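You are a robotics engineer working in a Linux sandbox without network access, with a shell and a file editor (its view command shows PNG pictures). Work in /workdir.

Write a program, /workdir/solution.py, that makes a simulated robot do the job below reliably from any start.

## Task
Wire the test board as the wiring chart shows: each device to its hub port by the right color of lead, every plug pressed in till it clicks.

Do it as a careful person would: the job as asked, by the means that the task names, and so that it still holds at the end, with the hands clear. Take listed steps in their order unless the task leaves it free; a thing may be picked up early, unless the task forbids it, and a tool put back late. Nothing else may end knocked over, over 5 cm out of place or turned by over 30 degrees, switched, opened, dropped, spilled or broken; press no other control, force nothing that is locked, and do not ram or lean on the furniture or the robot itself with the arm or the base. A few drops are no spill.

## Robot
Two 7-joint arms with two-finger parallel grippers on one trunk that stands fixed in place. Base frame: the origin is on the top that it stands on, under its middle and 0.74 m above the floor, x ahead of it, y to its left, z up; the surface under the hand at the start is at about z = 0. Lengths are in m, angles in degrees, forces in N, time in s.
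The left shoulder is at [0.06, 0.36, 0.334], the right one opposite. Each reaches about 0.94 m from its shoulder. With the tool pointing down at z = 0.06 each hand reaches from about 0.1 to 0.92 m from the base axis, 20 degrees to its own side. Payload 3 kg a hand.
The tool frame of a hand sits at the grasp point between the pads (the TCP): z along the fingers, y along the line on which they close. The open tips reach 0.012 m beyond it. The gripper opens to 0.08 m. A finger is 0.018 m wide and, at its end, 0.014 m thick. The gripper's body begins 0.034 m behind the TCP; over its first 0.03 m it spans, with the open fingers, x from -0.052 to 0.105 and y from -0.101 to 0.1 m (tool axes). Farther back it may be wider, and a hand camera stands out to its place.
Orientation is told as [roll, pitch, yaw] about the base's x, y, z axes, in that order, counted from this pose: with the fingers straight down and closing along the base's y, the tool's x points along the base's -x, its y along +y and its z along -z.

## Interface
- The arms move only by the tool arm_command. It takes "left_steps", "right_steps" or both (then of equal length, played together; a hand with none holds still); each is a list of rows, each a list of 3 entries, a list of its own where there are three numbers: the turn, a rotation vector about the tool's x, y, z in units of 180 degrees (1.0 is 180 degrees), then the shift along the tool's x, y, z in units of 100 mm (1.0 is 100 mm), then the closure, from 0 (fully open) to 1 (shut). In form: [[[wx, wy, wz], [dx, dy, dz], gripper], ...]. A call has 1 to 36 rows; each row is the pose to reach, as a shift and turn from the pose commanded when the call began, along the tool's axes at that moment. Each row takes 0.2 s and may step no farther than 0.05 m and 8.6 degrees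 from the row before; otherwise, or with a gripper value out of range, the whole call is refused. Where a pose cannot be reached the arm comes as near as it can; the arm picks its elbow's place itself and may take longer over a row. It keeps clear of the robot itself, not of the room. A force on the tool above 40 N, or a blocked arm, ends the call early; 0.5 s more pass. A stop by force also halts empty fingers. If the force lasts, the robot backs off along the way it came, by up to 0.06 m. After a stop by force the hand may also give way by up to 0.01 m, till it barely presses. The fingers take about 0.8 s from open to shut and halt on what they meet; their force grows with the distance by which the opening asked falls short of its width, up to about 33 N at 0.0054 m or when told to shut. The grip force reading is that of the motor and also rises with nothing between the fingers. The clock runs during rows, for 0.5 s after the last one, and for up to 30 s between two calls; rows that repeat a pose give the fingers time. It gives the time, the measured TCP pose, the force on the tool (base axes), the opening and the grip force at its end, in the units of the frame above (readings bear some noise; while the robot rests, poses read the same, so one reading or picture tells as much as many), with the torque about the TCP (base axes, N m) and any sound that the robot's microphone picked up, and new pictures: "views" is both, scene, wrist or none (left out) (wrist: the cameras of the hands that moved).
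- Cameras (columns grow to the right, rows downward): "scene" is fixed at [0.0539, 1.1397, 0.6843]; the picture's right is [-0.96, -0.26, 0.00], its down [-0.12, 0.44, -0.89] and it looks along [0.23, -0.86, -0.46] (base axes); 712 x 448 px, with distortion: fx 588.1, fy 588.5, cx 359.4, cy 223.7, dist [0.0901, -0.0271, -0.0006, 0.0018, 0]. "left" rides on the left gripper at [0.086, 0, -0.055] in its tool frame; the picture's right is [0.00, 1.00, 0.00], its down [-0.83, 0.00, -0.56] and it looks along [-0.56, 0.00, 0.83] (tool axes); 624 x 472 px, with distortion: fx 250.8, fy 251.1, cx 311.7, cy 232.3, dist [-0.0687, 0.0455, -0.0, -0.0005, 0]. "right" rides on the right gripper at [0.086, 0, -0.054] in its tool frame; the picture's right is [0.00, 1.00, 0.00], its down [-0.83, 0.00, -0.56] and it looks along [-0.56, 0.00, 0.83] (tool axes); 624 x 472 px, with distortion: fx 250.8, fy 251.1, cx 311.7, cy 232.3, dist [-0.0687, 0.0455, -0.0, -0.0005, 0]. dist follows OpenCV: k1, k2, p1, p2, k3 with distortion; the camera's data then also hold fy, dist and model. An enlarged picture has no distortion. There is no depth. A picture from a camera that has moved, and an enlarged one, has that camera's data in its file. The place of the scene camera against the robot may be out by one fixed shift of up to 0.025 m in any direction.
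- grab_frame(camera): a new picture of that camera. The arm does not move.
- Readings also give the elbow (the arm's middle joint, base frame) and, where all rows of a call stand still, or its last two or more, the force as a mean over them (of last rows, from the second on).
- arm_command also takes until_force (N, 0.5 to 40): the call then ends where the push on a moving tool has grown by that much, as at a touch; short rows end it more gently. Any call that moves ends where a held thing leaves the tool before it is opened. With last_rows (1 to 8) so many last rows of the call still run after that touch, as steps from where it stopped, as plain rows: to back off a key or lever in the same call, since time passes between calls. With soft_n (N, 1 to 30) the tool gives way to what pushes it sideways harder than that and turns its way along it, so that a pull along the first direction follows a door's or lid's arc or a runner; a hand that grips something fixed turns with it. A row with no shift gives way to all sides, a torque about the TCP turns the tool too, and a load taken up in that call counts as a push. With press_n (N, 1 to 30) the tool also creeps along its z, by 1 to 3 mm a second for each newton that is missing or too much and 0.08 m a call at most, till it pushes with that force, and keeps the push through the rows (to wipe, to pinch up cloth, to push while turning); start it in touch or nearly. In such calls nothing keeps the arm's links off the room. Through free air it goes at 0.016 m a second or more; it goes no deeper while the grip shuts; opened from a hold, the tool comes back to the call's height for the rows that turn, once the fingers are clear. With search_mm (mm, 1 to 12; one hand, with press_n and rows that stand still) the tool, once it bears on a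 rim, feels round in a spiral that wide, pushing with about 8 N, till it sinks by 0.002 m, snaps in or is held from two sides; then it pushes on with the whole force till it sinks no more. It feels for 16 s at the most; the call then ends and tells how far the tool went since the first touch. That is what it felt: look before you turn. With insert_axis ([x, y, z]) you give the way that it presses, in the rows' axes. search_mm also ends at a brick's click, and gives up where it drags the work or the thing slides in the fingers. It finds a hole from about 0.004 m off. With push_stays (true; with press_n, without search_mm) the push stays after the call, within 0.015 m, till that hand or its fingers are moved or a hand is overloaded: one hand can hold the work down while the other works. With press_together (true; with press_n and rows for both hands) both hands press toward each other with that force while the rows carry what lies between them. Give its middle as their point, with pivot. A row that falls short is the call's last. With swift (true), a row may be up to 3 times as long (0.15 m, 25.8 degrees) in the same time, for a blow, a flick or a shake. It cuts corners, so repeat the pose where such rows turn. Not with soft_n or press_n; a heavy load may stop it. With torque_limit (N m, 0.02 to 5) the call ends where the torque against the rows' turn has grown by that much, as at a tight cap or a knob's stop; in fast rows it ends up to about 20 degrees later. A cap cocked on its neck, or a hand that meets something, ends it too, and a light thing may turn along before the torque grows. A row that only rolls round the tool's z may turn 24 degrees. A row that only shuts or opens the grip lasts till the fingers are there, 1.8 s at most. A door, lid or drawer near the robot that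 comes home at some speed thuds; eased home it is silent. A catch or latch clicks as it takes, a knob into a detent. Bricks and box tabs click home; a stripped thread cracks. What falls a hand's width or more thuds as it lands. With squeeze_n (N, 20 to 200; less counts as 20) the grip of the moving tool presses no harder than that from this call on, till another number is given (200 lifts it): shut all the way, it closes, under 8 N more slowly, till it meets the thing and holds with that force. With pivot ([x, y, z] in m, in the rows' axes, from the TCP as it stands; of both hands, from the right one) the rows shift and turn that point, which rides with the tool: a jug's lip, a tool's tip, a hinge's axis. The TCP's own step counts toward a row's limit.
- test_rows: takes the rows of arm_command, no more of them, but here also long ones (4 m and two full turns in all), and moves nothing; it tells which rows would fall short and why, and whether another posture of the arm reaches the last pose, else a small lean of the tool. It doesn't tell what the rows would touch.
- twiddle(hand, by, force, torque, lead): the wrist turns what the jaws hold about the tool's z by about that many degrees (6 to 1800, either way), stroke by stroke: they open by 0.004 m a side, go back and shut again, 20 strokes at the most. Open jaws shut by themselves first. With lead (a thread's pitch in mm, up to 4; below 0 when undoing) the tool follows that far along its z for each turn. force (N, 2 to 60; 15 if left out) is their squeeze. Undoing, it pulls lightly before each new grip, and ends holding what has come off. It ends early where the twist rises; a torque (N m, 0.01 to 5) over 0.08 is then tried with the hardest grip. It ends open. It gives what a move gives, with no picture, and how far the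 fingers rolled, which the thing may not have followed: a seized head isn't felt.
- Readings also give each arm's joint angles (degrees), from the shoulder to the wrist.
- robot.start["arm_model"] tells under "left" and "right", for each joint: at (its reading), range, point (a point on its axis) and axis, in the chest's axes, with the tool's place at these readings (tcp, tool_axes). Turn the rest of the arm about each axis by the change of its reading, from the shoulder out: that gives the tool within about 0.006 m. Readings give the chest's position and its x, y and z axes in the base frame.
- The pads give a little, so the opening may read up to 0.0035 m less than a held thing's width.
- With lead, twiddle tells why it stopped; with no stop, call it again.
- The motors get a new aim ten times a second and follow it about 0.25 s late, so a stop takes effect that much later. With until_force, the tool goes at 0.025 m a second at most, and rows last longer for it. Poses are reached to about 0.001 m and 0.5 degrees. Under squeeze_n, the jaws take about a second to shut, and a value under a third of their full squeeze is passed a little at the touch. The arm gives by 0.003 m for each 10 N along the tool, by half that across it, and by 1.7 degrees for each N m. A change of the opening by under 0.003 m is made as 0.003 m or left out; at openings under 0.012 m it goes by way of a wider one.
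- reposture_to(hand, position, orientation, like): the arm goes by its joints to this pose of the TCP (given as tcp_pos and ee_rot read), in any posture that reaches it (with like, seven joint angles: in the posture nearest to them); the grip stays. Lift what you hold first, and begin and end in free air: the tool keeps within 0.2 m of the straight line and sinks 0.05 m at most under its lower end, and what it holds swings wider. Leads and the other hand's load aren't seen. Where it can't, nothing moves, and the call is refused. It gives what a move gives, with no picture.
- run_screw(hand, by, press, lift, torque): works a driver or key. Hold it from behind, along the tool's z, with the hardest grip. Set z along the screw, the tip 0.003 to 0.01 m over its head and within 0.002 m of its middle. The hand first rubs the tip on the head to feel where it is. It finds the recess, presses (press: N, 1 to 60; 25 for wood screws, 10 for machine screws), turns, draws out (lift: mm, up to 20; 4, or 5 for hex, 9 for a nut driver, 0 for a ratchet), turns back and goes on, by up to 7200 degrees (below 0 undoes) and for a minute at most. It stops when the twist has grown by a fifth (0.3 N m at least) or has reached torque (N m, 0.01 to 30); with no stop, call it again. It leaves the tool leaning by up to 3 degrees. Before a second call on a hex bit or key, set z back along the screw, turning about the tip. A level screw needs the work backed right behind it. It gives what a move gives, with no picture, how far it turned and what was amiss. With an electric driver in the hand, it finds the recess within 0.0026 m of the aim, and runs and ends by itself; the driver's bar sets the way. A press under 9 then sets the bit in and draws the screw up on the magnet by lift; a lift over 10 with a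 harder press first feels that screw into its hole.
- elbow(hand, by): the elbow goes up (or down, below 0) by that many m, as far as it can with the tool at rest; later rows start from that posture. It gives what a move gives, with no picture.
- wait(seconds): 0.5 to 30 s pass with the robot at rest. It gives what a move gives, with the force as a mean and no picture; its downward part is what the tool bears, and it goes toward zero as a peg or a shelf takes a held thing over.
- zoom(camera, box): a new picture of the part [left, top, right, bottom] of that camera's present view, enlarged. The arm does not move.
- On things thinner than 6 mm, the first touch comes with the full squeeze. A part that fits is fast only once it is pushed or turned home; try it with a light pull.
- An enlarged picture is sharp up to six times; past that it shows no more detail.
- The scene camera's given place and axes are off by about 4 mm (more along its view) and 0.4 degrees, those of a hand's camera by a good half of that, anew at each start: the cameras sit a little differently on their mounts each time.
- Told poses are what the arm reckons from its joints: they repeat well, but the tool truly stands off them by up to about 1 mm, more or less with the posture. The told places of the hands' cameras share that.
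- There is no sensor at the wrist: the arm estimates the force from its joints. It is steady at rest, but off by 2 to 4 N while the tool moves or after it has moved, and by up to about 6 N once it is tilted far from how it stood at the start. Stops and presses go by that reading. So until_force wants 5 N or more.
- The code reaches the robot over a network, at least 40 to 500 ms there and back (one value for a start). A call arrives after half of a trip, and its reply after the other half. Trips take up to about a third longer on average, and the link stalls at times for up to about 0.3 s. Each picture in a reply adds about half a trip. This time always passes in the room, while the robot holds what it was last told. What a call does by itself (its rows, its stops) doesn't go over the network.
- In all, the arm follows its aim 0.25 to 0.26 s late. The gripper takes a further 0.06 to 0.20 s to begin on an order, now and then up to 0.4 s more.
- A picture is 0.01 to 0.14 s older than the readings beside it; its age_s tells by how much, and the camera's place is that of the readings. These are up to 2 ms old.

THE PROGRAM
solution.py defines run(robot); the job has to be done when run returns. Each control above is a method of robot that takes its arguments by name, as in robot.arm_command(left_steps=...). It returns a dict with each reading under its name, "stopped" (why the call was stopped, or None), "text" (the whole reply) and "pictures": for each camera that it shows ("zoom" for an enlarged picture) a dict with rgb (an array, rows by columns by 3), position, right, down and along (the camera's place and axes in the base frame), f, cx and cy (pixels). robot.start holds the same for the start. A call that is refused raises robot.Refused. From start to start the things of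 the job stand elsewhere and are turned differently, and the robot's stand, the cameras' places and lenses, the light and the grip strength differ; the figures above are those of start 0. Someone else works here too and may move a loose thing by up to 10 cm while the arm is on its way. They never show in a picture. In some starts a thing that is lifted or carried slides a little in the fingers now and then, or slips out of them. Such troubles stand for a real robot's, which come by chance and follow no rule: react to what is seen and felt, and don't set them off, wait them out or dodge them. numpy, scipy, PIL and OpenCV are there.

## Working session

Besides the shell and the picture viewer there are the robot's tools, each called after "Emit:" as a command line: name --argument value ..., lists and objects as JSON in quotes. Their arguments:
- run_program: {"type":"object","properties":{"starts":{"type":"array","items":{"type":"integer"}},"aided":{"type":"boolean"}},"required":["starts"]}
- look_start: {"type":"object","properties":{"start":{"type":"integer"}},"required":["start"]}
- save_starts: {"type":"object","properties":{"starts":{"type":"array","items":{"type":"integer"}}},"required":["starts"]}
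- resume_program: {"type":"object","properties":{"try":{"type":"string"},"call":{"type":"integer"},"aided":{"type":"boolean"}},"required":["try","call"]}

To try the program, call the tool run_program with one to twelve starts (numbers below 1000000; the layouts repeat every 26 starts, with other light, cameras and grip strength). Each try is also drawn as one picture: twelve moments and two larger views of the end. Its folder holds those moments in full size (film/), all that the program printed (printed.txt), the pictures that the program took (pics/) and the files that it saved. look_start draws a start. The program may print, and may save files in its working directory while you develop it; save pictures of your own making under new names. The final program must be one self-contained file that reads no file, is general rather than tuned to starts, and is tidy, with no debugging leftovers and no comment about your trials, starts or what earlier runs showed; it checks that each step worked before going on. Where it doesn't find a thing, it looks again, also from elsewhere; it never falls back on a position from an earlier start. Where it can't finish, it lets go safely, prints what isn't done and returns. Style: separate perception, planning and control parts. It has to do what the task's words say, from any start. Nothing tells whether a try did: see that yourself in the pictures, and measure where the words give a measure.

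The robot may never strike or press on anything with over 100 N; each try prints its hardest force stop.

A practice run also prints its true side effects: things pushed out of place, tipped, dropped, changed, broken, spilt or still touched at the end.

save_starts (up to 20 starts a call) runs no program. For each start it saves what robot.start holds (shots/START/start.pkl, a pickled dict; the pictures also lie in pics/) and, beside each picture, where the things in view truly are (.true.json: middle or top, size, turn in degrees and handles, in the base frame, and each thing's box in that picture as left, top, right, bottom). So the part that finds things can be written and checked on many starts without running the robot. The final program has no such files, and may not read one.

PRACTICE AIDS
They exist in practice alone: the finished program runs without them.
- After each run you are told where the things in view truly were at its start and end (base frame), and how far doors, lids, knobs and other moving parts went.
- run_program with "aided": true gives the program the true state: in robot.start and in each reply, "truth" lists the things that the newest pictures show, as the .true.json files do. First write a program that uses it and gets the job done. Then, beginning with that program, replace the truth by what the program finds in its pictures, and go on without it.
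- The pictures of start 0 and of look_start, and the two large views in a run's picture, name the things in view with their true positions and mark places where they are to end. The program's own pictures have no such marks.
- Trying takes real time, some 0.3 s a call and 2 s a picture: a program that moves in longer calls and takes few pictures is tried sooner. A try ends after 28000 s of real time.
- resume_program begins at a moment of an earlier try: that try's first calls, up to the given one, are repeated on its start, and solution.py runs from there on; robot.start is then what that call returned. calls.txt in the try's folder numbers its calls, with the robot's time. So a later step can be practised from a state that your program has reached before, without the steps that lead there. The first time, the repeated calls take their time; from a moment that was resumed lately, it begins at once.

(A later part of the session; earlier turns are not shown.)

```bash
cd /workdir; cat src/d_planning.py src/e_planner.py
```

```text
# ======================================================================================
# Planning: the arms' kinematics, what is in the way, and the choice of poses and routes
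# ======================================================================================

class Arm:
    """One arm's kinematics, and its shape as balls (x, y, z, radius).  The left arm mirrors the right one."""

    # Per joint (modified Denavit-Hartenberg): length, offset, twist.
    LINKS = ((0, 0.333, 0), (0, 0, -90), (0, 0.316, 90), (0.0825, 0, 90), (-0.0825, 0.384, -90), (0, 0, 90), (0.088, 0, 90))
    FOOT = np.array([[0, 0, 0.02, 0.078], [0, 0, 0.09, 0.07], [0, 0, 0.16, 0.062], [0, 0, 0.23, 0.062],
                     [-0.07, 0.03, 0.03, 0.075], [-0.07, -0.03, 0.03, 0.075]])
    # Per ball: the frame that it rides on (7 is the tool's), its place there and its radius.
    UPPER_ARM = ((0, 0, -0.07, 0, 0.06), (0, 0, 0, 0, 0.065), (1, 0, 0, 0.07, 0.06), (1, 0, -0.1, 0, 0.06),
                 (1, 0, -0.17, 0, 0.06), (2, 0, 0, -0.08, 0.06), (2, 0.08, 0.05, 0, 0.06), (3, 0, 0, 0.05, 0.06))
    FOREARM = ((3, -0.08, 0.08, 0, 0.06), (4, 0, 0, -0.23, 0.06), (4, 0, 0.05, -0.17, 0.05), (4, 0, 0.085, -0.09, 0.035))
    WRIST = ((4, 0, 0.075, 0, 0.055), (5, 0, 0, 0.005, 0.055), (5, 0.088, 0.03, 0, 0.05), (5, 0.088, -0.02, 0, 0.05),
             (6, 0, 0, 0.075, 0.048), (6, 0.05, 0.05, 0.085, 0.028))
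    HAND = (tuple((7, 0, y, z, 0.029) for y in np.linspace(-0.076, 0.076, 6) for z in (-0.061, -0.08))
            + ((7, -0.036, 0, -0.05, 0.019), (7, -0.036, 0, -0.072, 0.019), (7, 0.05, 0, -0.095, 0.017),
               (7, 0.093, 0, -0.065, 0.019)))
    SHAPE = np.array(UPPER_ARM + FOREARM + WRIST + HAND)
    NEAR_SHOULDER, FROM_WRIST = len(UPPER_ARM), len(UPPER_ARM + FOREARM)

    def __init__(self, hand, start):
        model = start["arm_model"][hand]
        mirror = 1 if hand == "right" else -1
        self.signs = np.array([mirror, 1, mirror, -1, mirror, -1, mirror])
        self.zeros = np.array([0, 0, 0, 0, 0, 180, 45 * mirror])
        self.low, self.high = np.array(model["range"], float).T
        self.base = np.add(start["chest position"], model["point"][0]) - self.LINKS[0][1] * UP
        self.flange = pose_of(turn(UP, 180 - 45 * mirror), 0.207 * UP)
        self.foot = self.FOOT + np.append(self.base, 0)
        self.centres = self.SHAPE[:, 1:4] * np.where(np.isin(self.SHAPE[:, :1], (1, 3, 5)), [1, 1, mirror], [1, mirror, 1])

    def frames(self, joints):
        """The frames of the seven joints and of the tool, for each row of joint angles."""
        angles = np.radians(np.atleast_2d(joints) * self.signs + self.zeros)
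        frame, frames = pose_of(np.eye(3), self.base), []
        for (length, offset, twist), cos, sin in zip(self.LINKS, np.cos(angles).T, np.sin(angles).T):
            spin = np.tile(np.eye(4), (len(angles), 1, 1))
            spin[:, 0, 0], spin[:, 0, 1], spin[:, 1, 0], spin[:, 1, 1], spin[:, 2, 3] = cos, -sin, sin, cos, offset
            cos, sin = np.cos(np.radians(twist)), np.sin(np.radians(twist))
            frame = frame @ np.array([[1, 0, 0, length], [0, cos, -sin, 0], [0, sin, cos, 0], [0, 0, 0, 1]]) @ spin
            frames.append(frame)
        return np.stack(frames + [frame @ self.flange], axis=1)

    def tool(self, joints):
        poses = self.frames(joints)[:, 7]
        return poses if np.ndim(joints) == 2 else poses[0]

    def balls(self, joints):
        frames = self.frames(joints)[:, self.SHAPE[:, 0].astype(int)]
        centres = np.einsum("nkij,kj->nki", frames[..., :3, :3], self.centres) + frames[..., :3, 3]
        return np.concatenate([centres, np.broadcast_to(self.SHAPE[:, 4:], (*centres.shape[:2], 1))], axis=-1)

    def sweep(self, start, goal, stride=0.025, degrees=6):
        """The tool's poses, a stride apart, while the joints go evenly from start to goal."""
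        poses = self.tool(np.linspace(start, goal, 11))
        steps = [pose_step(a, b) for a, b in zip(poses, poses[1:])]
        most = max(max(np.degrees(np.linalg.norm(spin)) / degrees, np.linalg.norm(shift) / stride) for spin, shift in steps)
        return self.tool(np.linspace(start, goal, int(10 * most) + 2))[1:]

    def solve(self, poses, seeds, rounds=25):
        """Joint angles for tool poses, with joint 3 kept as in the seed; and which are reached."""
        joints, free = np.array(seeds, float), [0, 1, 3, 4, 5, 6]
        for _ in range(rounds):
            frames = self.frames(joints)
            tool = frames[:, 7]
            spin = Rotation.from_matrix(poses[:, :3, :3] @ tool[:, :3, :3].swapaxes(1, 2)).as_rotvec()
            error = np.hstack([poses[:, :3, 3] - tool[:, :3, 3], 0.3 * spin])
            axes = frames[:, free][..., :3, 2] * self.signs[free, None]
            levers = tool[:, None, :3, 3] - frames[:, free][..., :3, 3]
            slopes = np.concatenate([np.cross(axes, levers), 0.3 * axes], axis=2)
            step = np.linalg.solve(slopes @ slopes.swapaxes(1, 2) + 1e-4 * np.eye(6), slopes @ error[..., None])[..., 0]
            joints[:, free] += np.degrees(step) / np.maximum(np.abs(step).max(axis=1, keepdims=True) / 0.4, 1)
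            joints = np.clip(joints, self.low + 3, self.high - 3)
        return joints, np.linalg.norm(error, axis=1) < 0.0005

    def postures(self, poses, swivels=(0,)):
        """Elbow-up postures that reach the poses: the index of each one's pose, and its joints."""
        index, swivel, wrap = (grid.ravel() for grid in np.meshgrid(np.arange(len(poses)), swivels, (-90, 90)))
        poses = np.asarray(poses)[index]
        outward = poses[:, :3, 3] - 0.2 * poses[:, :3, 2] - self.base
        seeds = np.tile([0.0, 10, 0, 120, 0, 50, 0], (len(index), 1))
        seeds[:, 0] = self.signs[0] * np.degrees(np.arctan2(outward[:, 1], outward[:, 0])) - swivel
        seeds[:, 2] = swivel
        twist = Rotation.from_matrix(self.tool(seeds)[:, :3, :3].swapaxes(1, 2) @ poses[:, :3, :3]).as_quat()
        roll = self.signs[6] * 2 * np.degrees(np.arctan2(twist[:, 2], twist[:, 3]))
        middle = (self.low[6] + self.high[6]) / 2 + wrap / 3
        seeds[:, 6] = np.clip((roll - middle + 180) % 360 - 180 + middle, self.low[6] + 5, self.high[6] - 5)
        _, distinct = np.unique(np.column_stack([index, np.round(seeds)]), axis=0, return_index=True)
        joints, reached = self.solve(poses[distinct], seeds[distinct])
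        return index[distinct][reached], joints[reached]

    def strain(self, joints):
        """A cost that grows near the joints' limits and with a folded or stretched arm."""
        room = np.minimum(joints - self.low, self.high - joints)
        elbow, wrist = joints[..., 3], joints[..., 5]
        return (np.sum(np.maximum(1 - room / 22, 0) ** 2, axis=-1) * 3 + np.maximum((elbow - 148) / 10, 0) ** 2
                + np.maximum((50 - elbow) / 20, 0) ** 2 + np.maximum((15 - wrist) / 12, 0) ** 2
                + np.abs(joints[..., 2]) / 100 + (joints[..., 4] / 130) ** 2)


def finger_balls(opening):
    return np.array([[0, side * (opening / 2 + out), z, radius] for side in (-1, 1) for out, z, radius in
                     ((0.007, 0.003, 0.009), (0.009, -0.010, 0.0105), (0.012, -0.024, 0.0125))])


def carried(poses, shape):
    """Balls given in tool axes, for each of the tool's poses."""
    centres = shape[:, :3] @ poses[:, :3, :3].swapaxes(1, 2) + poses[:, None, :3, 3]
    return np.concatenate([centres, np.broadcast_to(shape[:, 3:], (len(poses), len(shape), 1))], axis=-1)


def gap_between(a, b):
    """The least distance between two sets of balls."""
    if a.shape[-2] == 0 or b.shape[-2] == 0:
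        return np.full(a.shape[:-2], np.inf)
    p, q = a[..., :3], b[..., :3]
    squares = np.sum(p * p, -1)[..., None] + np.sum(q * q, -1)[..., None, :] - 2 * p @ q.swapaxes(-1, -2)
    return np.min(np.sqrt(np.maximum(squares, 0)) - a[..., 3:] - b[..., None, :, 3], axis=(-1, -2))


def box_distance(points, boxes):
    low, high = np.moveaxis(np.array(boxes), 1, 0)
    outside = np.maximum(low - points[..., None, :], points[..., None, :] - high)
    return np.min(np.linalg.norm(np.maximum(outside, 0), axis=-1) + np.minimum(outside.max(axis=-1), 0), axis=-1)


class Bench:
    """What is known of the bench and of the things on it."""

    WALL = 0.77
    TOP = ((-0.05, -0.62), (0.74, 0.62))
    POST = np.array([[0.03, 0, 0.02, 0.052], [0.03, 0, 0.1, 0.05], [0.02, 0, 0.19, 0.04], [0.0, 0, 0.27, 0.04],
                     [-0.03, 0, 0.35, 0.04], [-0.05, 0, 0.43, 0.04], [-0.07, 0, 0.51, 0.04]])

    def __init__(self):
        self.board = None
        self.chart = None
        self.bins = np.zeros((0, 3))
        self.seated = {}  # hole -> colour
        self.loose = {colour: [] for colour in LEAD_HUES}
        self.cables = {colour: np.zeros((0, 3)) for colour in LEAD_HUES}

    def seated_plug(self, hole):
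        return Plug(self.board.holes[hole] - PIN_LENGTH * UP, -UP)

    def cable_exit(self, hole):
        return self.seated_plug(hole).at(PLUG_LENGTH)

    def has_room_for(self, points):
        """Whether points lie over the bench top, and not where the bins stand."""
        on_top = np.all((points[..., :2] > self.TOP[0]) & (points[..., :2] < self.TOP[1]), axis=-1)
        return on_top & (gap_between(balls(flat(points), 0)[:, None], balls(flat(self.bins), 0)) > 0.02).reshape(on_top.shape)

    def height_under(self, points):
        """The height of the table, or of the board, under each of the points."""
        local = unplace(self.board.pose, points)[..., None, :2]
        low, high = np.moveaxis(np.array((Board.PLATE, Board.HUB) + Board.DEVICES), 1, 0)
        over = np.all((local >= low[:, :2]) & (local <= high[:, :2]), axis=-1)
        return np.max(over * (high[:, 2] + Board.FACE_HEIGHT), axis=-1)

    def arches(self):
        """Balls around where the cables of finished leads stand."""
        ends = [[self.cable_exit(hole) for hole in self.seated if self.seated[hole] == colour] for colour in LEAD_HUES]
        tops = [a + share * (b - a) + 0.025 * UP for a, b in (pair for pair in ends if len(pair) == 2)
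                for share in (0.05, 0.5, 0.95)]
        return balls(tops, 0.04)

    def holes_at_risk(self, wire, wires):
        """How many holes of the other wires lie where this one's cable may come down: beside its middle."""
        ends = self.board.holes[self.board.holes_of(wire)]
        dips = ends.mean(axis=0) + np.outer([-0.04, 0.04], np.cross(UP, unit(ends[1] - ends[0])))
        return sum(np.linalg.norm(dips - self.board.holes[hole], axis=1).min() < 0.022
                   for other in wires if other is not wire for hole in self.board.holes_of(other))

    def clearance(self, shape):
        """The least distance from each set of balls to anything firm, the table aside."""
        points, radii = shape[..., :3], shape[..., 3]
        distances = [self.WALL - points[..., 0]]
        if self.board is not None:
            boxes = (Board.PLATE, Board.HUB) + Board.DEVICES + Board.KNOBS
            distances.append(box_distance(unplace(self.board.pose, points), boxes))
        if self.chart is not None:
            x, y, z = np.moveaxis(unplace(self.chart.pose, points), -1, 0)
            outside = np.stack([(Chart.LEAN * z - Chart.HALF_DEPTH - x) / np.hypot(1, Chart.LEAN),
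                                np.abs(y) - Chart.HALF_WIDTH, z - Chart.HEIGHT])
            distances.append(np.maximum(outside.max(axis=0), np.linalg.norm(np.maximum(outside[:2], 0), axis=0) - 1e-3))
        firm = np.vstack([self.POST, balls(self.bins, 0.025)] + [self.seated_plug(hole).balls() for hole in self.seated])
        return np.minimum(np.min(np.min(distances, axis=0) - radii, axis=-1), gap_between(shape, firm))


OPEN, WIDE, NARROW = 0.074, 0.036, 0.024  # openings of the fingers
NUT_GRIP, BODY_GRIP = 0.011, 0.035  # how far behind its tip the two hands hold a plug
PICK_STANDOFF, TAKE_STANDOFF, CATCH_STANDOFF, HOLE_STANDOFF = 0.12, 0.07, 0.08, 0.06
TETHER = 0.22  # how far a hand may take a plug from the cable exit of its mate
PARKED = np.array([-47.0, -40, 0, 120, 0, 100, -45])
SWAP_COST = 7  # of passing a lead to the other hand first, in the units of Reach.cost
UPRIGHT = Plug(BODY_GRIP * UP, UP)  # a plug as the taking hand holds it, in tool axes


@dataclass
class Reach:
    """A way for an arm to reach a pose; it goes the last stretch straight, from `ready`."""
    hand: str
    pose: np.ndarray
    joints: np.ndarray
    ready: np.ndarray
    cost: float
    opening: float = WIDE


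@dataclass
class Escort:
    """A way to bring a plug down while the other hand minds its mate, which it caught hanging."""
    cost: float
    catching: Reach
    path: np.ndarray  # postures, from the one for the catch on
    end: Reach


@dataclass
class Load:
    """What a hand carries: a plug in tool axes, with the rest of its lead hanging or tied."""
    plug: Plug
    hanging: bool = False
    anchor: np.ndarray = None

    @property
    def tail_side(self):
        """Toward which side of the tool's x the cable leaves the hand."""
        return 1 if self.plug.axis[0] < -0.3 else -1

    def hanging_nut(self, poses):
        """Where the nut of the other plug hangs, for one tool pose or for several."""
        rotation, position = poses[..., :3, :3], poses[..., :3, 3]
        bend = angle_between(rotation @ self.plug.axis, UP)[..., None] / 180
        drop = CABLE_LENGTH + PLUG_LENGTH - NUT_GRIP - 0.043 * bend ** 1.5
        return position + rotation @ self.plug.at(PLUG_LENGTH) + 0.04 * bend * self.tail_side * flat(rotation[..., 0]) - drop * UP

    def balls(self, poses):
        """Balls around the rest of the lead, for each of the tool's poses."""
        ends = self.hanging_nut(poses) if self.hanging else np.tile(self.anchor, (len(poses), 1))
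        rears = poses[:, :3, 3] + poses[:, :3, :3] @ self.plug.at(PLUG_LENGTH)
        centres = rears[:, None] + np.array([0.35, 0.55, 0.77, 1.0])[:, None] * (ends - rears)[:, None]
        return np.concatenate([centres, np.full((*centres.shape[:2], 1), 0.025)], axis=-1)


def is_held_by_nut(held):
    """Whether a plug lies across the fingers with its body free for the other hand."""
    return -30 < np.degrees(np.arctan2(held.axis[2], held.axis[0])) < 17 and 0.004 < held.tip @ held.axis < 0.0165


def is_held_upright(held):
    """Whether a plug points along the fingers and stands out far enough to be pressed in."""
    return angle_between(held.axis, UP) < 22 and 0.026 < held.tip @ held.axis < 0.046


def taking_pose(plug, giver_pose):
    """Where a hand must be to take a plug over from behind, with its camera toward the giver."""
    fingers = giver_pose[:3, 2]
    along = unit(plug.axis - max(plug.axis @ fingers - 0.05, 0) * fingers)
    grip = max(BODY_GRIP, (plug.tip - giver_pose[:3, 3]) @ plug.axis + 0.0225)
    return pose_of(axes_from(along, -fingers), plug.at(grip))


def pose_for(held, plug, side):
    """The tool pose that brings a held plug to a place, with the tool's x toward `side`."""
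< truncated lines 272-346 >
... dice.uniform(0.6, 1.4)
            paths.append(np.clip(even + detour, np.minimum(arm.low + 3, even), np.maximum(arm.high - 3, even)))
            costs.append(cost(paths[-1]))
        if np.isinf(min(costs)):
            raise Trouble(f"no clear route for the {hand} arm")
        path = paths[int(np.argmin(costs))]
        return self.corners(hand, path, np.clip(0.4 * self.clearance(hand, path, other_joints, load=load), 0.004, 0.05 if load is None else 0.02))

    def corners(self, hand, path, leeway):
        """As few of a path's postures as keep the arm within the leeway of that path."""
        arm, kept = self.arms[hand], [0]
        centres, tool = arm.balls(path)[..., :3], arm.tool(path)[:, :3, 3]
        while kept[-1] < len(path) - 1:
            first = kept[-1]
            for last in range(len(path) - 1, first, -1):
                part, count = slice(first, last + 1), last - first + 1
                off = np.linalg.norm(arm.balls(np.linspace(path[first], path[last], count))[..., :3] - centres[part], axis=2)
                bow = np.linalg.norm(np.linspace(tool[first], tool[last], count) - tool[part], axis=1).max()
                sag = min(tool[first, 2], tool[last, 2]) - tool[part, 2].min()
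                if np.all(off.max(axis=1) <= leeway[part]) and bow < 0.12 and sag < 0.02:
                    break
            kept.append(last)
        return path[kept[1:]]

    def grasps(self, hand, colour, plug, any_way=False):
        """Ways to pick a plug up by its nut.  With any_way, also ways that only serve to shift it."""
        bench = self.bench
        others = [other.balls() for plugs in bench.loose.values() for other in plugs
                  if np.linalg.norm(other.middle - plug.middle) > 0.01]
        others = np.vstack([np.zeros((0, 4))] + others)
        cables = balls(np.vstack(list(bench.cables.values())), CABLE_RADIUS)
        forward = unit(flat(plug.axis))
        grip = plug.at(BODY_MIDDLE if any_way else NUT_GRIP)
        skews = (0, -30, 30, -60, 60, 180, -150, 150, -120, 120) if any_way else (0, -14, 14)
        found = []
        for opening, aside in ((0.05, 0),) if any_way else ((WIDE, 0), (NARROW, 0), (NARROW, 0.003), (NARROW, -0.003)):
            fingers = finger_balls(opening)
            swept = balls([[x, y, 0.006] for x in (-0.006, 0.006) for y in np.linspace(-1, 1, 9) * (opening / 2 + 0.011)], 0.005)
            poses, costs = [], []
            for skew, lean in product(skews, (0, 11, 22, -6)):
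                rotation = axes_from(-UP, turn(UP, skew) @ forward) @ turn([0, 1, 0], -lean)
                depth = 0.012 * abs(rotation[2, 2]) + 0.009 * abs(rotation[2, 0])
                floor = bench.height_under(grip + box_grid([-0.02, -0.02, 0], [0.02, 0.02, 0], 0.02)).max()
                pose = pose_of(rotation, grip + aside * rotation[:, 1] - 0.006 * rotation[:, 2])
                pose = shifted(pose, max(floor + 0.0015 + depth - pose[2, 3], 0) * UP)
                snags = gap_between(carried(pose[None], swept), cables)[0] < 0
                if snags:
                    pose = shifted(pose, np.clip(floor + 0.0045 + depth - pose[2, 3], 0, 0.003) * UP)
                room = gap_between(carried(pose[None], fingers), others)[0]
                if room > -0.004 and unplace(pose, grip)[2] < 0.0115:
                    poses.append(pose)
                    costs.append((lean / (20 if lean > 0 else 6)) ** 2 + abs((skew + 90) % 180 - 90) / 7 + 4 * snags
                                 + (opening == NARROW) * 0.5 + abs(aside) * 200 + max(1 - room / 0.004, 0) * 2)
            if poses:
                found += self.reaches(hand, poses, costs, PICK_STANDOFF, 0.003, opening, swivels=(0, -30, 30))
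        return sorted(found, key=lambda reach: reach.cost)

    def lifts(self, hand, joints, load):
        """Postures in which a lead that was picked up hangs free."""
        pose = self.arms[hand].tool(joints)
        inward = unit(flat(self.bench.board.middle - pose[:3, 3]))
        steps = list(product((0, 0.06, 0.12, 0.2), (0, 0.06, 0.12), (0.41, 0.47, 0.55)))
        poses = [pose_of(pose[:3, :3], flat(pose[:3, 3]) + inward * a + [b, 0, z]) for a, b, z in steps]
        found = self.reaches(hand, poses, [10 * (a + b + z) for a, b, z in steps], load=load, swivels=(joints[2],))
        return [reach for reach in found if abs(reach.joints[6] - joints[6]) < 100]

    def handovers(self, giver, start, load):
        """Pairs of reaches that bring the two hands together in a V, the best first."""
        taker, board = OTHER[giver], self.bench.board
        across = np.array([0.0, 1.0 if taker == "left" else -1.0, 0.0])
        if load.anchor is None:
            places = [np.array(place_) for place_ in product((0.32, 0.4), (-0.06, 0.0, 0.06), (0.48, 0.57))]
        else:
            aims = product((0.0, 0.3, 0.6), (-0.35, 0.0, 0.35), (1.0,))
            places = [load.anchor + (TETHER - 0.015) * unit(aim) for aim in aims]
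        poses, costs = [], []
        for position, swing, lean, slope in product(places, (-25, 0, 25), (0, 18, 36), (32, 45, 58)):
            frame = turn(UP, swing) @ turn([0, 1, 0], lean)
            axis = frame @ (-np.cos(np.radians(slope)) * across - np.sin(np.radians(slope)) * UP)
            fingers = axes_from(axis, frame @ -UP)
            rotation = fingers @ axes_from(load.plug.axis, UP).T
            pose = pose_of(rotation, position)
            hang = -UP if load.anchor is None else unit(load.anchor - place(pose, load.plug.at(PLUG_LENGTH + 0.03)))
            poses.append(pose)
            costs.append((fingers[:, 1] @ hang / 0.25) ** 2 + max(hang @ axis - 0.75, 0) * 6
                         + np.linalg.norm(position - board.middle) * 2)
        givings = self.reaches(giver, poses, costs, 0.0, 0.025, load=load)
        givings = sorted(givings, key=lambda reach: reach.cost + np.abs(reach.joints - start).max() / 200)[:150]
        takings = [taking_pose(load.plug.placed(giving.pose), giving.pose) for giving in givings]
        pairs = []
        for taking in self.reaches(taker, takings, 0.0, TAKE_STANDOFF, 0.025) if takings else []:
            giving = givings[int(np.argmin([np.abs(pose - taking.pose).sum() for pose in takings]))]
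            a, b = self.shape(giver, giving.joints), self.shape(taker, taking.joints)
            gap = min(gap_between(a[:, :-len(Arm.HAND) - 6], b)[0], gap_between(a, b[:, :-len(Arm.HAND) - 6])[0])
            brush = gap_between(np.concatenate([a, b], axis=1), self.bench.arches())[0]
            if gap > 0.02:
                pairs.append((giving.cost + taking.cost + max(1 - brush / 0.03, 0), giving, taking))
        return [pair[1:] for pair in sorted(pairs, key=lambda pair: pair[0])]

    def insertions(self, hand, hole, toward, held=UPRIGHT):
        """Ways to press a held plug into a hole with its cable leaving about `toward` a point."""
        seat = self.bench.seated_plug(hole)
        sides = [heading(self.bench.board.yaw + yaw) for yaw in range(0, 360, 15)]
        turns = np.array([0.0 if toward is None else angle_between(-side, flat(toward - seat.tip)) for side in sides])
        poses = np.array([pose_for(held, seat, side) for side in sides])
        return self.reaches(hand, poses[turns < 115], (turns[turns < 115] / 50) ** 2, HOLE_STANDOFF, 0.002, NARROW)

    def sweep(self, hand, joints, hole, seat, held, cable):
        """Level shifts from a hole between which a held pin can push a cable off it; None if there are none."""
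        arm, options = self.arms[hand], []
        near = cable[np.linalg.norm(cable, axis=1) < PLUG_RADIUS + CABLE_RADIUS]
        for yaw, back, on in product(range(0, 360, 20), (0.008, 0.012, 0.016), (0.008, 0.014, 0.02)):
            way = heading(self.bench.board.yaw + yaw)
            free = np.linalg.norm(cable + back * way, axis=1).min()
            swept = np.mean((np.abs(near @ np.cross(UP, way)) < 0.005) & (near @ way > -back))
            options.append((2 * max(1 - free / 0.008, 0) ** 2 * 4 - swept - 60 * on - 80 * np.mean(near @ way), -back * way, on * way))
        options = sorted(options, key=lambda option: option[0])
        poses = np.array([shifted(seat, shift + (PIN_LENGTH + 0.002) * UP) for _, *shifts in options for shift in shifts])
        postures, reached = arm.solve(poses, np.tile(joints, (len(poses), 1)))
        body = carried(poses, held.balls()[1:])
        room = np.minimum(self.clearance(hand, postures, opening=0.014), self.bench.clearance(body))
        usable = (reached & (room > 0.002)).reshape(-1, 2).all(axis=1)
        return next((option[1:] for option, good in zip(options, usable) if good), None)

    def retreat(self, hand, joints, other_joints):
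        """A pose to which an empty hand can back off from where it is close to something, or None."""
        arm, pose = self.arms[hand], self.arms[hand].tool(joints)
        near_hand = gap_between(self.shape(hand, joints), self.shape(OTHER[hand], other_joints)[0])[0] < 0.06
        if not near_hand and pose[2, 3] > 0.25:
            return None
        poses = np.array([backed_off(pose, 0.07), backed_off(pose, 0.04), shifted(pose, 0.06 * UP)])
        postures, reached = arm.solve(poses, np.tile(joints, (len(poses), 1)))
        room = self.clearance(hand, np.vstack([joints, postures]), other_joints)
        return next((pose for pose, good in zip(poses, reached & (room[1:] > min(room[0], 0.01))) if good), None)

    def catchings(self, hand, beside):
        """Ways to take a hanging plug by its nut, a little above and to one side of a point."""
        outward = -90 if hand == "right" else 90
        options = list(product(outward + np.arange(-90, 91, 15), (-40, -20, 0, 20, 40), (0.13, 0.155)))
        poses = [pose_of(axes_from(-heading(yaw + skew), -UP), beside + 0.13 * heading(yaw) + rise * UP) for yaw, skew, rise in options]
        costs = [(skew / 40) ** 2 + 20 * (rise - 0.13) for _, skew, rise in options]
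        found = self.reaches(hand, poses, costs, CATCH_STANDOFF, 0.012, OPEN, swivels=(0, -30, 30))
        for reach in found:
            brush = gap_between(self.shape(hand, [reach.joints, reach.ready]), self.bench.arches()).min()
            reach.cost += max(-brush / 0.015, 0)
        return sorted(found, key=lambda reach: reach.cost)

    def escort(self, ends, held):
        """The best way to one of these reaches, all for the same spot, with a lead that hangs."""
        if not ends:
            return None
        hand, spot, load = ends[0].hand, ends[0].pose[:3, 3], Load(held)
        arm, best = self.arms[hand], None
        pairs = [(catching.cost + end.cost + (off / 30) ** 2, catching, end)
                 for catching, end in product(self.catchings(OTHER[hand], spot)[:60], ends)
                 if (off := angle_between(flat(catching.pose[:3, 3] - spot), load.tail_side * end.pose[:3, 0])) < 50]
        for cost, catching, end in sorted(pairs, key=lambda pair: pair[0])[:60]:
            if best is not None and cost > best.cost:
                break
            last = backed_off(end.pose, HOLE_STANDOFF)
            lift = catching.pose[:3, 3] - load.hanging_nut(last)
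            poses = np.array([shifted(last, lift * [aside, aside, up]) for aside, up in ((1, 1), (0.3, 0.8), (0, 0.55), (0, 0.3))])
            path, reached = arm.solve(poses, np.tile(end.ready, (len(poses), 1)))
            path = np.vstack([path, end.ready])
            if not reached.all() or np.abs(np.diff(path, axis=0)).max() > 50:
                continue
            shapes = self.shape(hand, np.vstack([path, end.joints]))
            room = min(*(gap_between(shapes, other).min() for other in self.shape(OTHER[hand], [catching.joints, catching.ready])),
                       self.clearance(hand, path, catching.joints).min() + 0.01)
            cost += arm.strain(path).max() / 2 + 2 * max(1 - room / 0.05, 0)
            if room > 0.025 and (best is None or cost < best.cost):
                best = Escort(cost, catching, path, end)
        return best

    def swap(self, hand, held):
        """An escort that ends in free air, so that the lead can be left to the other hand."""
        escorts = []
        for y in (-0.06, 0.0, 0.06):
            poses = [pose_of(axes_from(-UP, heading(yaw)), [0.3, y, 0.28]) for yaw in range(0, 360, 15)]
            escorts.append(self.escort(self.reaches(hand, poses, 0.0, HOLE_STANDOFF), held))
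        return min(filter(None, escorts), key=lambda escort: escort.cost, default=None)

    def wiring(self, hand, holes, seated_hole=None, held=UPRIGHT):
        """What it costs a hand to fill a lead's open holes, the one to begin with, and its escort or insertion."""
        options = [(np.inf, None, None)]
        if seated_hole is not None:
            insertions = self.insertions(hand, holes[0], self.bench.cable_exit(seated_hole), held)
            options += [(insertion.cost, holes[0], insertion) for insertion in insertions]
        else:
            for first, second in (holes, holes[::-1]):
                later = self.insertions(hand, second, self.bench.cable_exit(first))
                escort = self.escort(self.insertions(hand, first, None, held), held) if later else None
                options += [(escort.cost + later[0].cost, first, escort)] if escort else []
        return min(options, key=lambda option: option[0])

    def layings(self, hand, load):
        """Ways to lay a held plug down where either hand can pick it up again, the best first."""
        bench = self.bench
        others = np.vstack([balls(points, 0) for points in bench.cables.values()]
                           + [plug.balls() for plugs in bench.loose.values() for plug in plugs])
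        pitch = np.degrees(np.arctan2(load.plug.axis[2], abs(load.plug.axis[0]))) * -load.tail_side
        poses, costs = [], []
        for x, y, yaw in product((0.13, 0.16, 0.33, 0.42), np.arange(-0.36, 0.37, 0.04), range(0, 360, 30)):
            pose = pose_of(axes_from(-UP, heading(yaw)) @ turn([0, 1, 0], np.clip(pitch, -15, 15)), [x, y, 0.0])
            pose = shifted(pose, max(0.018, 0.012 - load.plug.placed(pose).at(np.array([0, PLUG_LENGTH]))[:, 2].min()) * UP)
            tail = load.tail_side * heading(yaw)
            toward = tail if load.anchor is None else flat(load.anchor - pose[:3, 3])
            if load.anchor is None or (np.linalg.norm(toward) < TETHER and angle_between(tail, toward) < 70):
                plug = load.plug.placed(pose).balls()
                poses.append(pose)
                costs.append(4 * max(1 - gap_between(plug, others) / 0.06, 0) + 4 * max(1 - bench.clearance(plug) / 0.06, 0)
                             + 4 * max(1 - bench.clearance(balls(pose[:3, 3] - 0.09 * tail + 0.065 * UP, 0.02)) / 0.03, 0)
                             + 5 * abs(y) + (tail @ unit(flat(bench.board.middle - pose[:3, 3])) < 0.3) * 2)
        best = np.argsort(costs)[:80]
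        return self.reaches(hand, np.array(poses)[best], np.array(costs)[best], 0.08, 0.004) if poses else []
```

```bash
cd /workdir; sed -n 68,160p src/e_planner.py
```

```text
def taking_pose(plug, giver_pose):
    """Where a hand must be to take a plug over from behind, with its camera toward the giver."""
    fingers = giver_pose[:3, 2]
    along = unit(plug.axis - max(plug.axis @ fingers - 0.05, 0) * fingers)
    grip = max(BODY_GRIP, (plug.tip - giver_pose[:3, 3]) @ plug.axis + 0.0225)
    return pose_of(axes_from(along, -fingers), plug.at(grip))


def pose_for(held, plug, side):
    """The tool pose that brings a held plug to a place, with the tool's x toward `side`."""
    rotation = axes_from(plug.axis, side) @ axes_from(held.axis, [1, 0, 0]).T
    return pose_of(rotation, plug.tip - rotation @ held.tip)


class Planner:
    def __init__(self, start, bench):
        self.arms = {hand: Arm(hand, start) for hand in HANDS}
        self.bench = bench

    def shape(self, hand, joints, opening=WIDE):
        arm, joints = self.arms[hand], np.atleast_2d(joints)
        return np.concatenate([arm.balls(joints), carried(arm.tool(joints), finger_balls(opening))], axis=1)

    def clearance(self, hand, joints, other_joints=PARKED, opening=WIDE, load=None):
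        """For each posture, how far the arm and its load keep from the bench and the robot."""
        arm, other = self.arms[hand], self.arms[OTHER[hand]]
        shape, tool = self.shape(hand, joints, opening), arm.tool(joints)
        robot = np.vstack([other.foot, self.shape(OTHER[hand], other_joints)[0]])
        gaps = [np.min((shape[..., 2] - shape[..., 3])[:, :len(Arm.SHAPE)], axis=1)]
        if load is not None:
            shape = np.concatenate([shape, carried(tool, load.plug.balls())], axis=1)
        if load is not None and load.hanging:
            lead = load.balls(tool)
            gaps += [gap_between(lead, self.bench.arches()) + 0.01, lead[:, -1, 2] - 0.03]
            shape = np.concatenate([shape, lead], axis=1)
        outer = shape[:, Arm.FROM_WRIST:]
        gaps += [self.bench.clearance(shape[:, 3:]), gap_between(shape[:, 3:], robot), gap_between(outer, arm.foot),
                 gap_between(outer, shape[:, :Arm.NEAR_SHOULDER])]
        return np.min(gaps, axis=0)

    def reaches(self, hand, poses, costs, standoff=0.0, least=0.02, opening=WIDE, load=None, swivels=(0,), other=PARKED):
        """The ways to reach any of the poses from this far back along the tool, the best first."""
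        arm, poses = self.arms[hand], np.reshape(poses, (-1, 4, 4))
        index, joints = arm.postures(poses, swivels)
        if len(index) == 0:
            return []
        ready, reached = arm.solve(np.array([backed_off(pose, standoff) for pose in poses[index]]), joints, 8)
        near, far = (self.clearance(hand, posture, other, opening, load) for posture in (joints, ready))
        cost = (np.broadcast_to(costs, len(poses))[index] + np.maximum(arm.strain(joints), arm.strain(ready))
                + 2 * np.maximum(1 - (np.minimum(near, far) - least) / 0.015, 0) ** 2)
        usable = reached & (np.minimum(near, far) >= least) & (np.abs(ready - joints).max(axis=1) < 45)
        return [Reach(hand, poses[index[i]], joints[i], ready[i], cost[i], opening) for i in np.argsort(cost) if usable[i]]

    def route(self, hand, start, goal, other_joints, load=None, other_load=None):
        """Postures that lead from start to goal when the joints go evenly from each to the next."""
        arm, cables = self.arms[hand], self.bench.arches()
        if other_load is not None:
            cables = np.vstack([cables, other_load.balls(self.arms[OTHER[hand]].tool(other_joints[None]))[0]])
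        shares = np.linspace(0, 1, 33)[:, None]
        even, swell = start + shares * (goal - start), np.sin(np.pi * shares)
        ends = arm.tool(even[[0, -1]])[:, :3, 3]
        least = min(0.015, self.clearance(hand, even[[0, -1]], other_joints, load=load).min() - 0.004)

        def cost(path):
            tool = arm.tool(path)[:, :3, 3]
            gaps = self.clearance(hand, path, other_joints, load=load)
            stretch = np.zeros(len(path)) if load is None or load.anchor is None else np.linalg.norm(tool - load.anchor, axis=1)
            if (gaps.min() < least or stretch.max() > max(TETHER, stretch[0], stretch[-1]) + 0.01
                    or tool[:, 2].min() < min(0.1, ends[:, 2].min() - 0.005) or np.abs(tool[:, 1]).max() > 0.68):
                return np.inf
            brushes = gap_between(self.shape(hand, path)[:, Arm.NEAR_SHOULDER:], cables)
            return (np.linalg.norm(np.diff(tool, axis=0), axis=1).sum() + np.abs(np.diff(path, axis=0)).max(axis=1).sum() / 500
                    + 3 * np.mean(np.maximum(1 - gaps / 0.05, 0) ** 2) + np.mean(np.maximum(0.5 - brushes / 0.04, 0)))

        paths = [even]
        for bulge in product((0, 0.08), (0,), (0, 0.06, 0.14)):
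            poses = arm.tool(even)
            poses[:, :3, 3] = ends[0] + shares * (ends[1] - ends[0]) + swell * bulge
            path, reached = arm.solve(poses, even, 10)
            if reached[1:-1].all() and np.abs(np.diff(path, axis=0)).max() < 20:
                paths.append(np.vstack([start, path[1:-1], goal]))
        costs = [cost(path) for path in paths]
        dice = np.random.default_rng(0)
        while len(paths) < 300 and (np.isinf(min(costs)) or 10 < len(paths) < 40):
            detour = dice.normal(0, 8 + len(paths) / 10, 7) * [1, 1, 0.5, 1, 1, 1, 1] * swell ** dice.uniform(0.6, 1.4)
            paths.append(np.clip(even + detour, np.minimum(arm.low + 3, even), np.maximum(arm.high - 3, even)))
            costs.append(cost(paths[-1]))
        if np.isinf(min(costs)):
            raise Trouble(f"no clear route for the {hand} arm")
        path = paths[int(np.argmin(costs))]
        return self.corners(hand, path, np.clip(0.4 * self.clearance(hand, path, other_joints, load=load), 0.004, 0.05 if load is None else 0.02))
```

```bash
cd /workdir; sed -n 1,330p src/f_control.py
```

```text
# ======================================================================================
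# Control
# ======================================================================================

MOST_STEPS, MOST_FAILURES = 90, 7


class Rig:
    """The robot's calls, in terms of poses and finger openings."""

    def __init__(self, robot):
        self.robot = robot
        self.state = robot.start
        self.closure = {hand: 1 - WIDE / 0.08 for hand in HANDS}

    def pose(self, hand):
        rotation = Rotation.from_euler("xyz", self.state[f"{hand}_ee_rot"], degrees=True).as_matrix()
        return pose_of(rotation @ TOOL_DOWN, self.state[f"{hand}_tcp_pos"])

    def joints(self, hand):
        return np.array(self.state[f"{hand}_joint angles"], float)

    def holds(self, hand, least=0.002):
        return self.closure[hand] == 1 and self.state[f"{hand}_finger_gap"] > least

    def call(self, control, **arguments):
        try:
            self.state = {**self.state, "heard": "", **getattr(self.robot, control)(**arguments)}
        except self.robot.Refused as refusal:
            raise Trouble(f"the robot refused {control}: {refusal}") from None
        dev_call(self, control, arguments)  # DEV
        return self.state

    def rows(self, hand, steps, **options):
        """Play (rotation vector, shift) steps, counted from where the tool is."""
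        rows = [[(spin / np.pi).tolist(), (shift * 10).tolist(), float(self.closure[hand])] for spin, shift in steps]
        return self.call("arm_command", **{f"{hand}_steps": rows}, **options)

    def line(self, hand, pose, stride=0.025, **options):
        """Take the tool straight to a pose and let it settle there."""
        spin, shift = pose_step(self.pose(hand), pose)
        count = int(np.clip(np.ceil(max(np.linalg.norm(shift) / stride, np.degrees(np.linalg.norm(spin)) / 6)), 1, 35))
        shares = np.append(np.arange(1, count + 1) / count, 1)
        return self.rows(hand, [(spin * share, shift * share) for share in shares], **options)

    def stay(self, hand, count=2, **options):
        return self.rows(hand, [(np.zeros(3), np.zeros(3))] * count, **options)

    def set_fingers(self, hand, opening):
        closure = 1 - opening / 0.08
        if closure != self.closure[hand]:
            self.closure[hand] = closure
            self.stay(hand, 3)

    def glide(self, hand, poses):
        """Take the tool through poses that lie close together."""
        for first in range(0, len(poses), 20):
            part = list(poses[first:first + 20])
            if self.rows(hand, [pose_step(self.pose(hand), pose) for pose in part + part[-1:]])["stopped"]:
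                break

    def reposture(self, hand, pose, joints):
        """Go to a posture by the joints.  Tells whether the robot took the order."""
        angles = roll_pitch_yaw(pose[:3, :3] @ TOOL_DOWN)
        try:
            self.call("reposture_to", hand=hand, position=pose[:3, 3].tolist(), orientation=angles, like=joints.tolist())
        except Trouble:
            dev_note("refused", joints.round())  # DEV
            return False
        return True

    def wait(self, seconds):
        self.call("wait", seconds=seconds)

    def snapshot(self, hand):
        return self.call("grab_frame", camera=hand)["pictures"][hand]

    def snapshots(self):
        """Pictures of both hands' cameras, taken at the same moment."""
        still = {f"{hand}_steps": [[[0.0] * 3, [0.0] * 3, float(self.closure[hand])]] for hand in HANDS}
        return self.call("arm_command", views="wrist", **still)["pictures"]


class Job:
    """Surveys the bench, then connects one plug after the other."""

    def __init__(self, robot):
        self.rig = Rig(robot)
        self.bench = Bench()
        self.planner = Planner(robot.start, self.bench)
        self.gains, self.mounts = {}, {hand: np.eye(4) for hand in HANDS}
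        self.boards = {}  # the board's pose as each arm reckons it
        self.wires = []
        self.wire = None  # the one in hand
        self.held = {}  # hand -> plug in its axes, in the order in which they were gripped
        self.picks = []  # the hand and the place of each attempt to pick a plug up
        self.failures = 0  # steps in a row that did not work out

    # ---- what is known ---------------------------------------------------------------

    def open_holes(self, wire):
        return [hole for hole in self.bench.board.holes_of(wire) if hole not in self.bench.seated]

    def seated_hole(self, wire):
        return next((hole for hole in self.bench.board.holes_of(wire) if hole in self.bench.seated), None)

    def load(self, hand):
        if hand not in self.held:
            return None
        other, hole = OTHER[hand], self.seated_hole(self.wire)
        if other in self.held:
            return Load(self.held[hand], anchor=place(self.rig.pose(other), self.held[other].at(PLUG_LENGTH)))
        return Load(self.held[hand], hole is None, None if hole is None else self.bench.cable_exit(hole))

    def check_grips(self):
        for hand in list(self.held):
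            if not self.rig.holds(hand):
                del self.held[hand]
                raise Trouble(f"the {self.wire.colour} plug slipped out of the {hand} hand")

    # ---- moving ----------------------------------------------------------------------

    def is_at(self, hand, joints):
        spin, shift = pose_step(self.rig.pose(hand), self.planner.arms[hand].tool(joints))
        return np.abs(joints - self.rig.joints(hand)).max() < 8 and np.linalg.norm(shift) < 0.003 and np.linalg.norm(spin) < 0.02

    def follow(self, hand, postures):
        arm = self.planner.arms[hand]
        for joints in postures:
            pose = arm.tool(joints)
            if not self.rig.reposture(hand, pose, joints):
                self.rig.glide(hand, arm.sweep(self.rig.joints(hand), joints))
            stopped = self.rig.state["stopped"]
            self.check_grips()
            if stopped or np.linalg.norm(self.rig.pose(hand)[:3, 3] - pose[:3, 3]) > 0.01:
                raise Trouble(f"the {hand} arm did not get through: {stopped}")

    def travel(self, hand, joints, load=None):
        if not self.is_at(hand, joints):
            self.follow(hand, self.planner.route(hand, self.rig.joints(hand), joints, self.rig.joints(OTHER[hand]),
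                                                 load or self.load(hand), self.load(OTHER[hand])))

    def park(self, hand):
        self.travel(hand, PARKED)

    def move_straight(self, hand, pose, tolerance=0.003, **options):
        for _ in range(2):
            stopped = self.rig.line(hand, pose, **options)["stopped"]
            self.check_grips()
            spin, shift = pose_step(self.rig.pose(hand), pose)
            if max(np.linalg.norm(shift), 0.08 * np.linalg.norm(spin)) < tolerance:
                return
            if stopped:
                break
        raise Trouble(f"the {hand} hand fell short of its aim: {stopped}")

    def go_and_look(self, hand, poses, costs=0.0):
        """Go to the best of the poses that can be reached, and take a picture."""
        now, other = self.rig.joints(hand), self.rig.joints(OTHER[hand])
        reaches = self.planner.reaches(hand, poses, costs, least=0.025, other=other)
        if not reaches:
            raise Trouble(f"the {hand} hand cannot get to where it should look from")
        self.travel(hand, min(reaches, key=lambda reach: reach.cost + np.abs(reach.joints - now).max() / 100).joints)
        return self.look(hand)

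    # ---- looking ---------------------------------------------------------------------

    def picture(self, hand, data):
        if hand not in self.gains:
            self.gains[hand] = white_balance(Picture(data))
        fingers = carried(self.rig.pose(hand)[None], finger_balls(self.rig.state[f"{hand}_finger_gap"]))[0]
        other = self.planner.shape(OTHER[hand], self.rig.joints(OTHER[hand]))[0]
        blockers = np.vstack([fingers, other] + [arm.foot for arm in self.planner.arms.values()])
        dev_picture(self, hand, blockers, data)  # DEV
        return Picture(data, self.gains[hand], self.mounts[hand], blockers)

    def look(self, hand):
        self.rig.wait(0.5)
        return self.picture(hand, self.rig.snapshot(hand))

    def overview(self, hand, ahead=0.0, inward=0.0):
        """A picture of one half of the bench."""
        side = 1 if hand == "left" else -1
        return self.go_and_look(hand, pose_of(turn([0, 1, 0], 15) @ TOOL_DOWN, [0.38 + ahead, side * (0.27 - inward), 0.42]))

    def survey(self):
        """Find the board and the chart, read the chart and calibrate the hands' cameras."""
        for hand in HANDS:
            pose = self.rig.pose(hand)
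            self.move_straight(hand, shifted(pose, [-0.03, 0.0, max(0.42 - pose[2, 3], 0.0)]), 0.02)
        for hand in HANDS:
            self.park(OTHER[hand])
            board = self.locate_board(hand)
            if not self.wires:
                self.locate_chart(hand)
            self.calibrate_camera(hand, board)
        self.find_leads()

    def locate_board(self, hand):
        for ahead, inward in ((-0.03, 0.27), (0.0, 0.1), (0.05, 0.37), (0.1, 0.2)):
            board = find_board(self.overview(hand, ahead, inward))
            if board is not None:
                self.bench.board = self.bench.board or board
                return board
        raise Trouble("the test board is not to be seen")

    def locate_chart(self, hand):
        y = self.bench.board.middle[1]
        for position, pitch in (((0.36, y, 0.4), -15), ((0.38, y - 0.12, 0.45), -10), ((0.38, y + 0.12, 0.45), -10),
                                ((0.33, y, 0.5), -20)):
            picture = self.go_and_look(hand, pose_of(turn([0, 1, 0], pitch) @ TOOL_DOWN, position))
            chart = find_chart(picture)
            wires = chart and read_chart(picture, chart)
            if wires:
                self.bench.chart, self.wires = chart, wires
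                return
        raise Trouble("the wiring chart cannot be read")

    def calibrate_camera(self, hand, board):
        side, sightings = 1 if hand == "left" else -1, []
        for yaw, height in ((0, 0.17), (-100, 0.15), (-190, 0.17), (30, 0.2), (-60, 0.13)):
            poses = [pose_of(turn(UP, side * yaw) @ TOOL_DOWN, flat(board.middle) + [ahead, 0, height]) for ahead in (0, 0.03)]
            picture = self.go_and_look(hand, poses, [0, 1])
            rings = find_rings(picture, board if sightings else find_board(picture) or board)
            if len(rings) < 6:
                continue
            sightings.append((picture, rings))
            board, self.mounts[hand], misses = calibrate(sightings, board)
            dev_note("calibrate", hand, board.pose[:3, 3], board.yaw, len(rings), np.median(misses), misses.max(), self.mounts[hand][:3, 3])  # DEV
            if len(sightings) >= 3 and np.median(misses) < 1.5:
                self.boards[hand] = self.bench.board = board
                return
        raise Trouble(f"the {hand} camera does not make out the sockets")

    def missing(self, colour):
        """How many plugs of a lead are neither seated nor known to lie somewhere."""
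        return 2 - list(self.bench.seated.values()).count(colour) - len(self.bench.loose[colour])

    def find_leads(self, colours=tuple(LEAD_HUES)):
        """Look over the bench till all loose plugs of these leads are found."""
        for colour in colours:
            self.bench.loose[colour] = []
        for ahead, inward in ((0.0, 0.0), (-0.05, 0.25), (0.0, -0.2), (0.12, 0.0)):
            for hand in HANDS[::-1]:
                if ahead or inward:
                    self.park(OTHER[hand])
                picture = self.overview(hand, ahead, inward)
                note_bins(self.bench, picture)
                note_leads(self.bench, picture, self.rig.pose(hand)[:3, 3], 0.33)
            if not any(self.missing(colour) for colour in colours):
                return

    # ---- handling a plug -------------------------------------------------------------

    def approach(self, grasp, colour, plug, any_way=False):
        """Go over a plug and look again, till the grasp that was planned suits what is seen."""
        hand = grasp.hand
        for _ in range(4):
            self.rig.set_fingers(hand, grasp.opening)
            self.travel(hand, grasp.ready)
            far = self.look(hand)
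            note_leads(self.bench, far, plug.middle, 0.16)
            plug = min(self.bench.loose[colour], key=lambda seen: np.linalg.norm(seen.middle - plug.middle), default=None)
            options = [] if plug is None else self.planner.grasps(hand, colour, plug, any_way)
            if not options:
                raise Trouble(f"the {colour} plug is not where the {hand} hand can pick it up")
            here = self.rig.joints(hand)
            grasp = min(options, key=lambda option: option.cost + np.abs(option.ready - here).max() / 20)
            if np.abs(grasp.ready - here).max() > 15 or not far.shows(plug.middle, 100):
                continue
            self.rig.set_fingers(hand, grasp.opening)
            self.move_straight(hand, backed_off(grasp.pose, 0.045))
            near = self.look(hand)
            views = [(picture, picture.lead_tint(colour)) for picture in (far, near)]
            seen = fit_plug(views, plug, UP, (0.003, 0.01, 0.01, 5, 20))
            dev_plug(self, "near", colour, seen)  # DEV
            if seen.match > 0.6 and np.linalg.norm(seen.middle - plug.middle) < 0.012:
                self.bench.loose[colour] = [seen if known is plug else known for known in self.bench.loose[colour]]
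                options = self.planner.grasps(hand, colour, seen, any_way)
                options = [option for option in options if np.abs(option.joints - grasp.joints).max() < 20]
                if options:
                    return options[0], seen
            self.move_straight(hand, backed_off(grasp.pose, PICK_STANDOFF))
        raise Trouble(f"the {colour} plug could not be made out well enough")

    def grip(self, hand, plug, behind_tip):
        """Shut the fingers on a plug, and note how it must lie between them."""
        self.rig.set_fingers(hand, 0.0)
        if not self.rig.holds(hand, 0.01):
            raise Trouble(f"the {hand} hand missed the {self.wire.colour} plug")
        self.held[hand] = between_pads(plug.seen_from(self.rig.pose(hand)), behind_tip)

    def let_go(self, hand, opening, distance):
        self.held.pop(hand, None)
        self.rig.set_fingers(hand, opening)
        self.move_straight(hand, backed_off(self.rig.pose(hand), distance), 0.02)

    def measure_held(self, hand, second_view=None):
        """Look how the plug lies in a hand.  Returns that hand's picture."""
        pictures = [self.look(hand)] + ([] if second_view is None else [second_view])
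        self.check_grips()
        pose = self.rig.pose(hand)
        plug = fit_held_plug(pictures, self.wire.colour, self.held[hand].placed(pose), pose)
        dev_plug(self, "held " + hand, self.wire.colour, plug, pose)  # DEV
        if plug.match < 0.5:
            raise Trouble(f"the {self.wire.colour} plug cannot be made out in the {hand} hand")
        self.held[hand] = plug.seen_from(pose)
        return pictures[0]

    def pick(self, grasp, plug, any_way):
        """Pick a plug up from the bench."""
        hand, colour = grasp.hand, self.wire.colour
        self.picks.append((hand, plug.middle))
        self.park(OTHER[hand])
        grasp, plug = self.approach(grasp, colour, plug, any_way)
        self.rig.set_fingers(hand, grasp.opening)
        self.move_straight(hand, backed_off(grasp.pose, 0.02))
        self.move_straight(hand, grasp.pose, stride=0.005, until_force=9)
        self.bench.loose[colour], self.bench.cables[colour] = [], np.zeros((0, 3))
        self.grip(hand, plug, BODY_MIDDLE if any_way else NUT_GRIP)
        self.move_straight(hand, backed_off(grasp.pose, 0.07), 0.02)
        self.measure_held(hand)

    def lift(self, hand):
        """Raise a lead that has no end in a socket till it hangs free."""
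        load, pose = self.load(hand), self.rig.pose(hand)
        if load.hanging and load.hanging_nut(pose)[2] < 0.07:
            lifts = self.planner.lifts(hand, self.rig.joints(hand), load)
```

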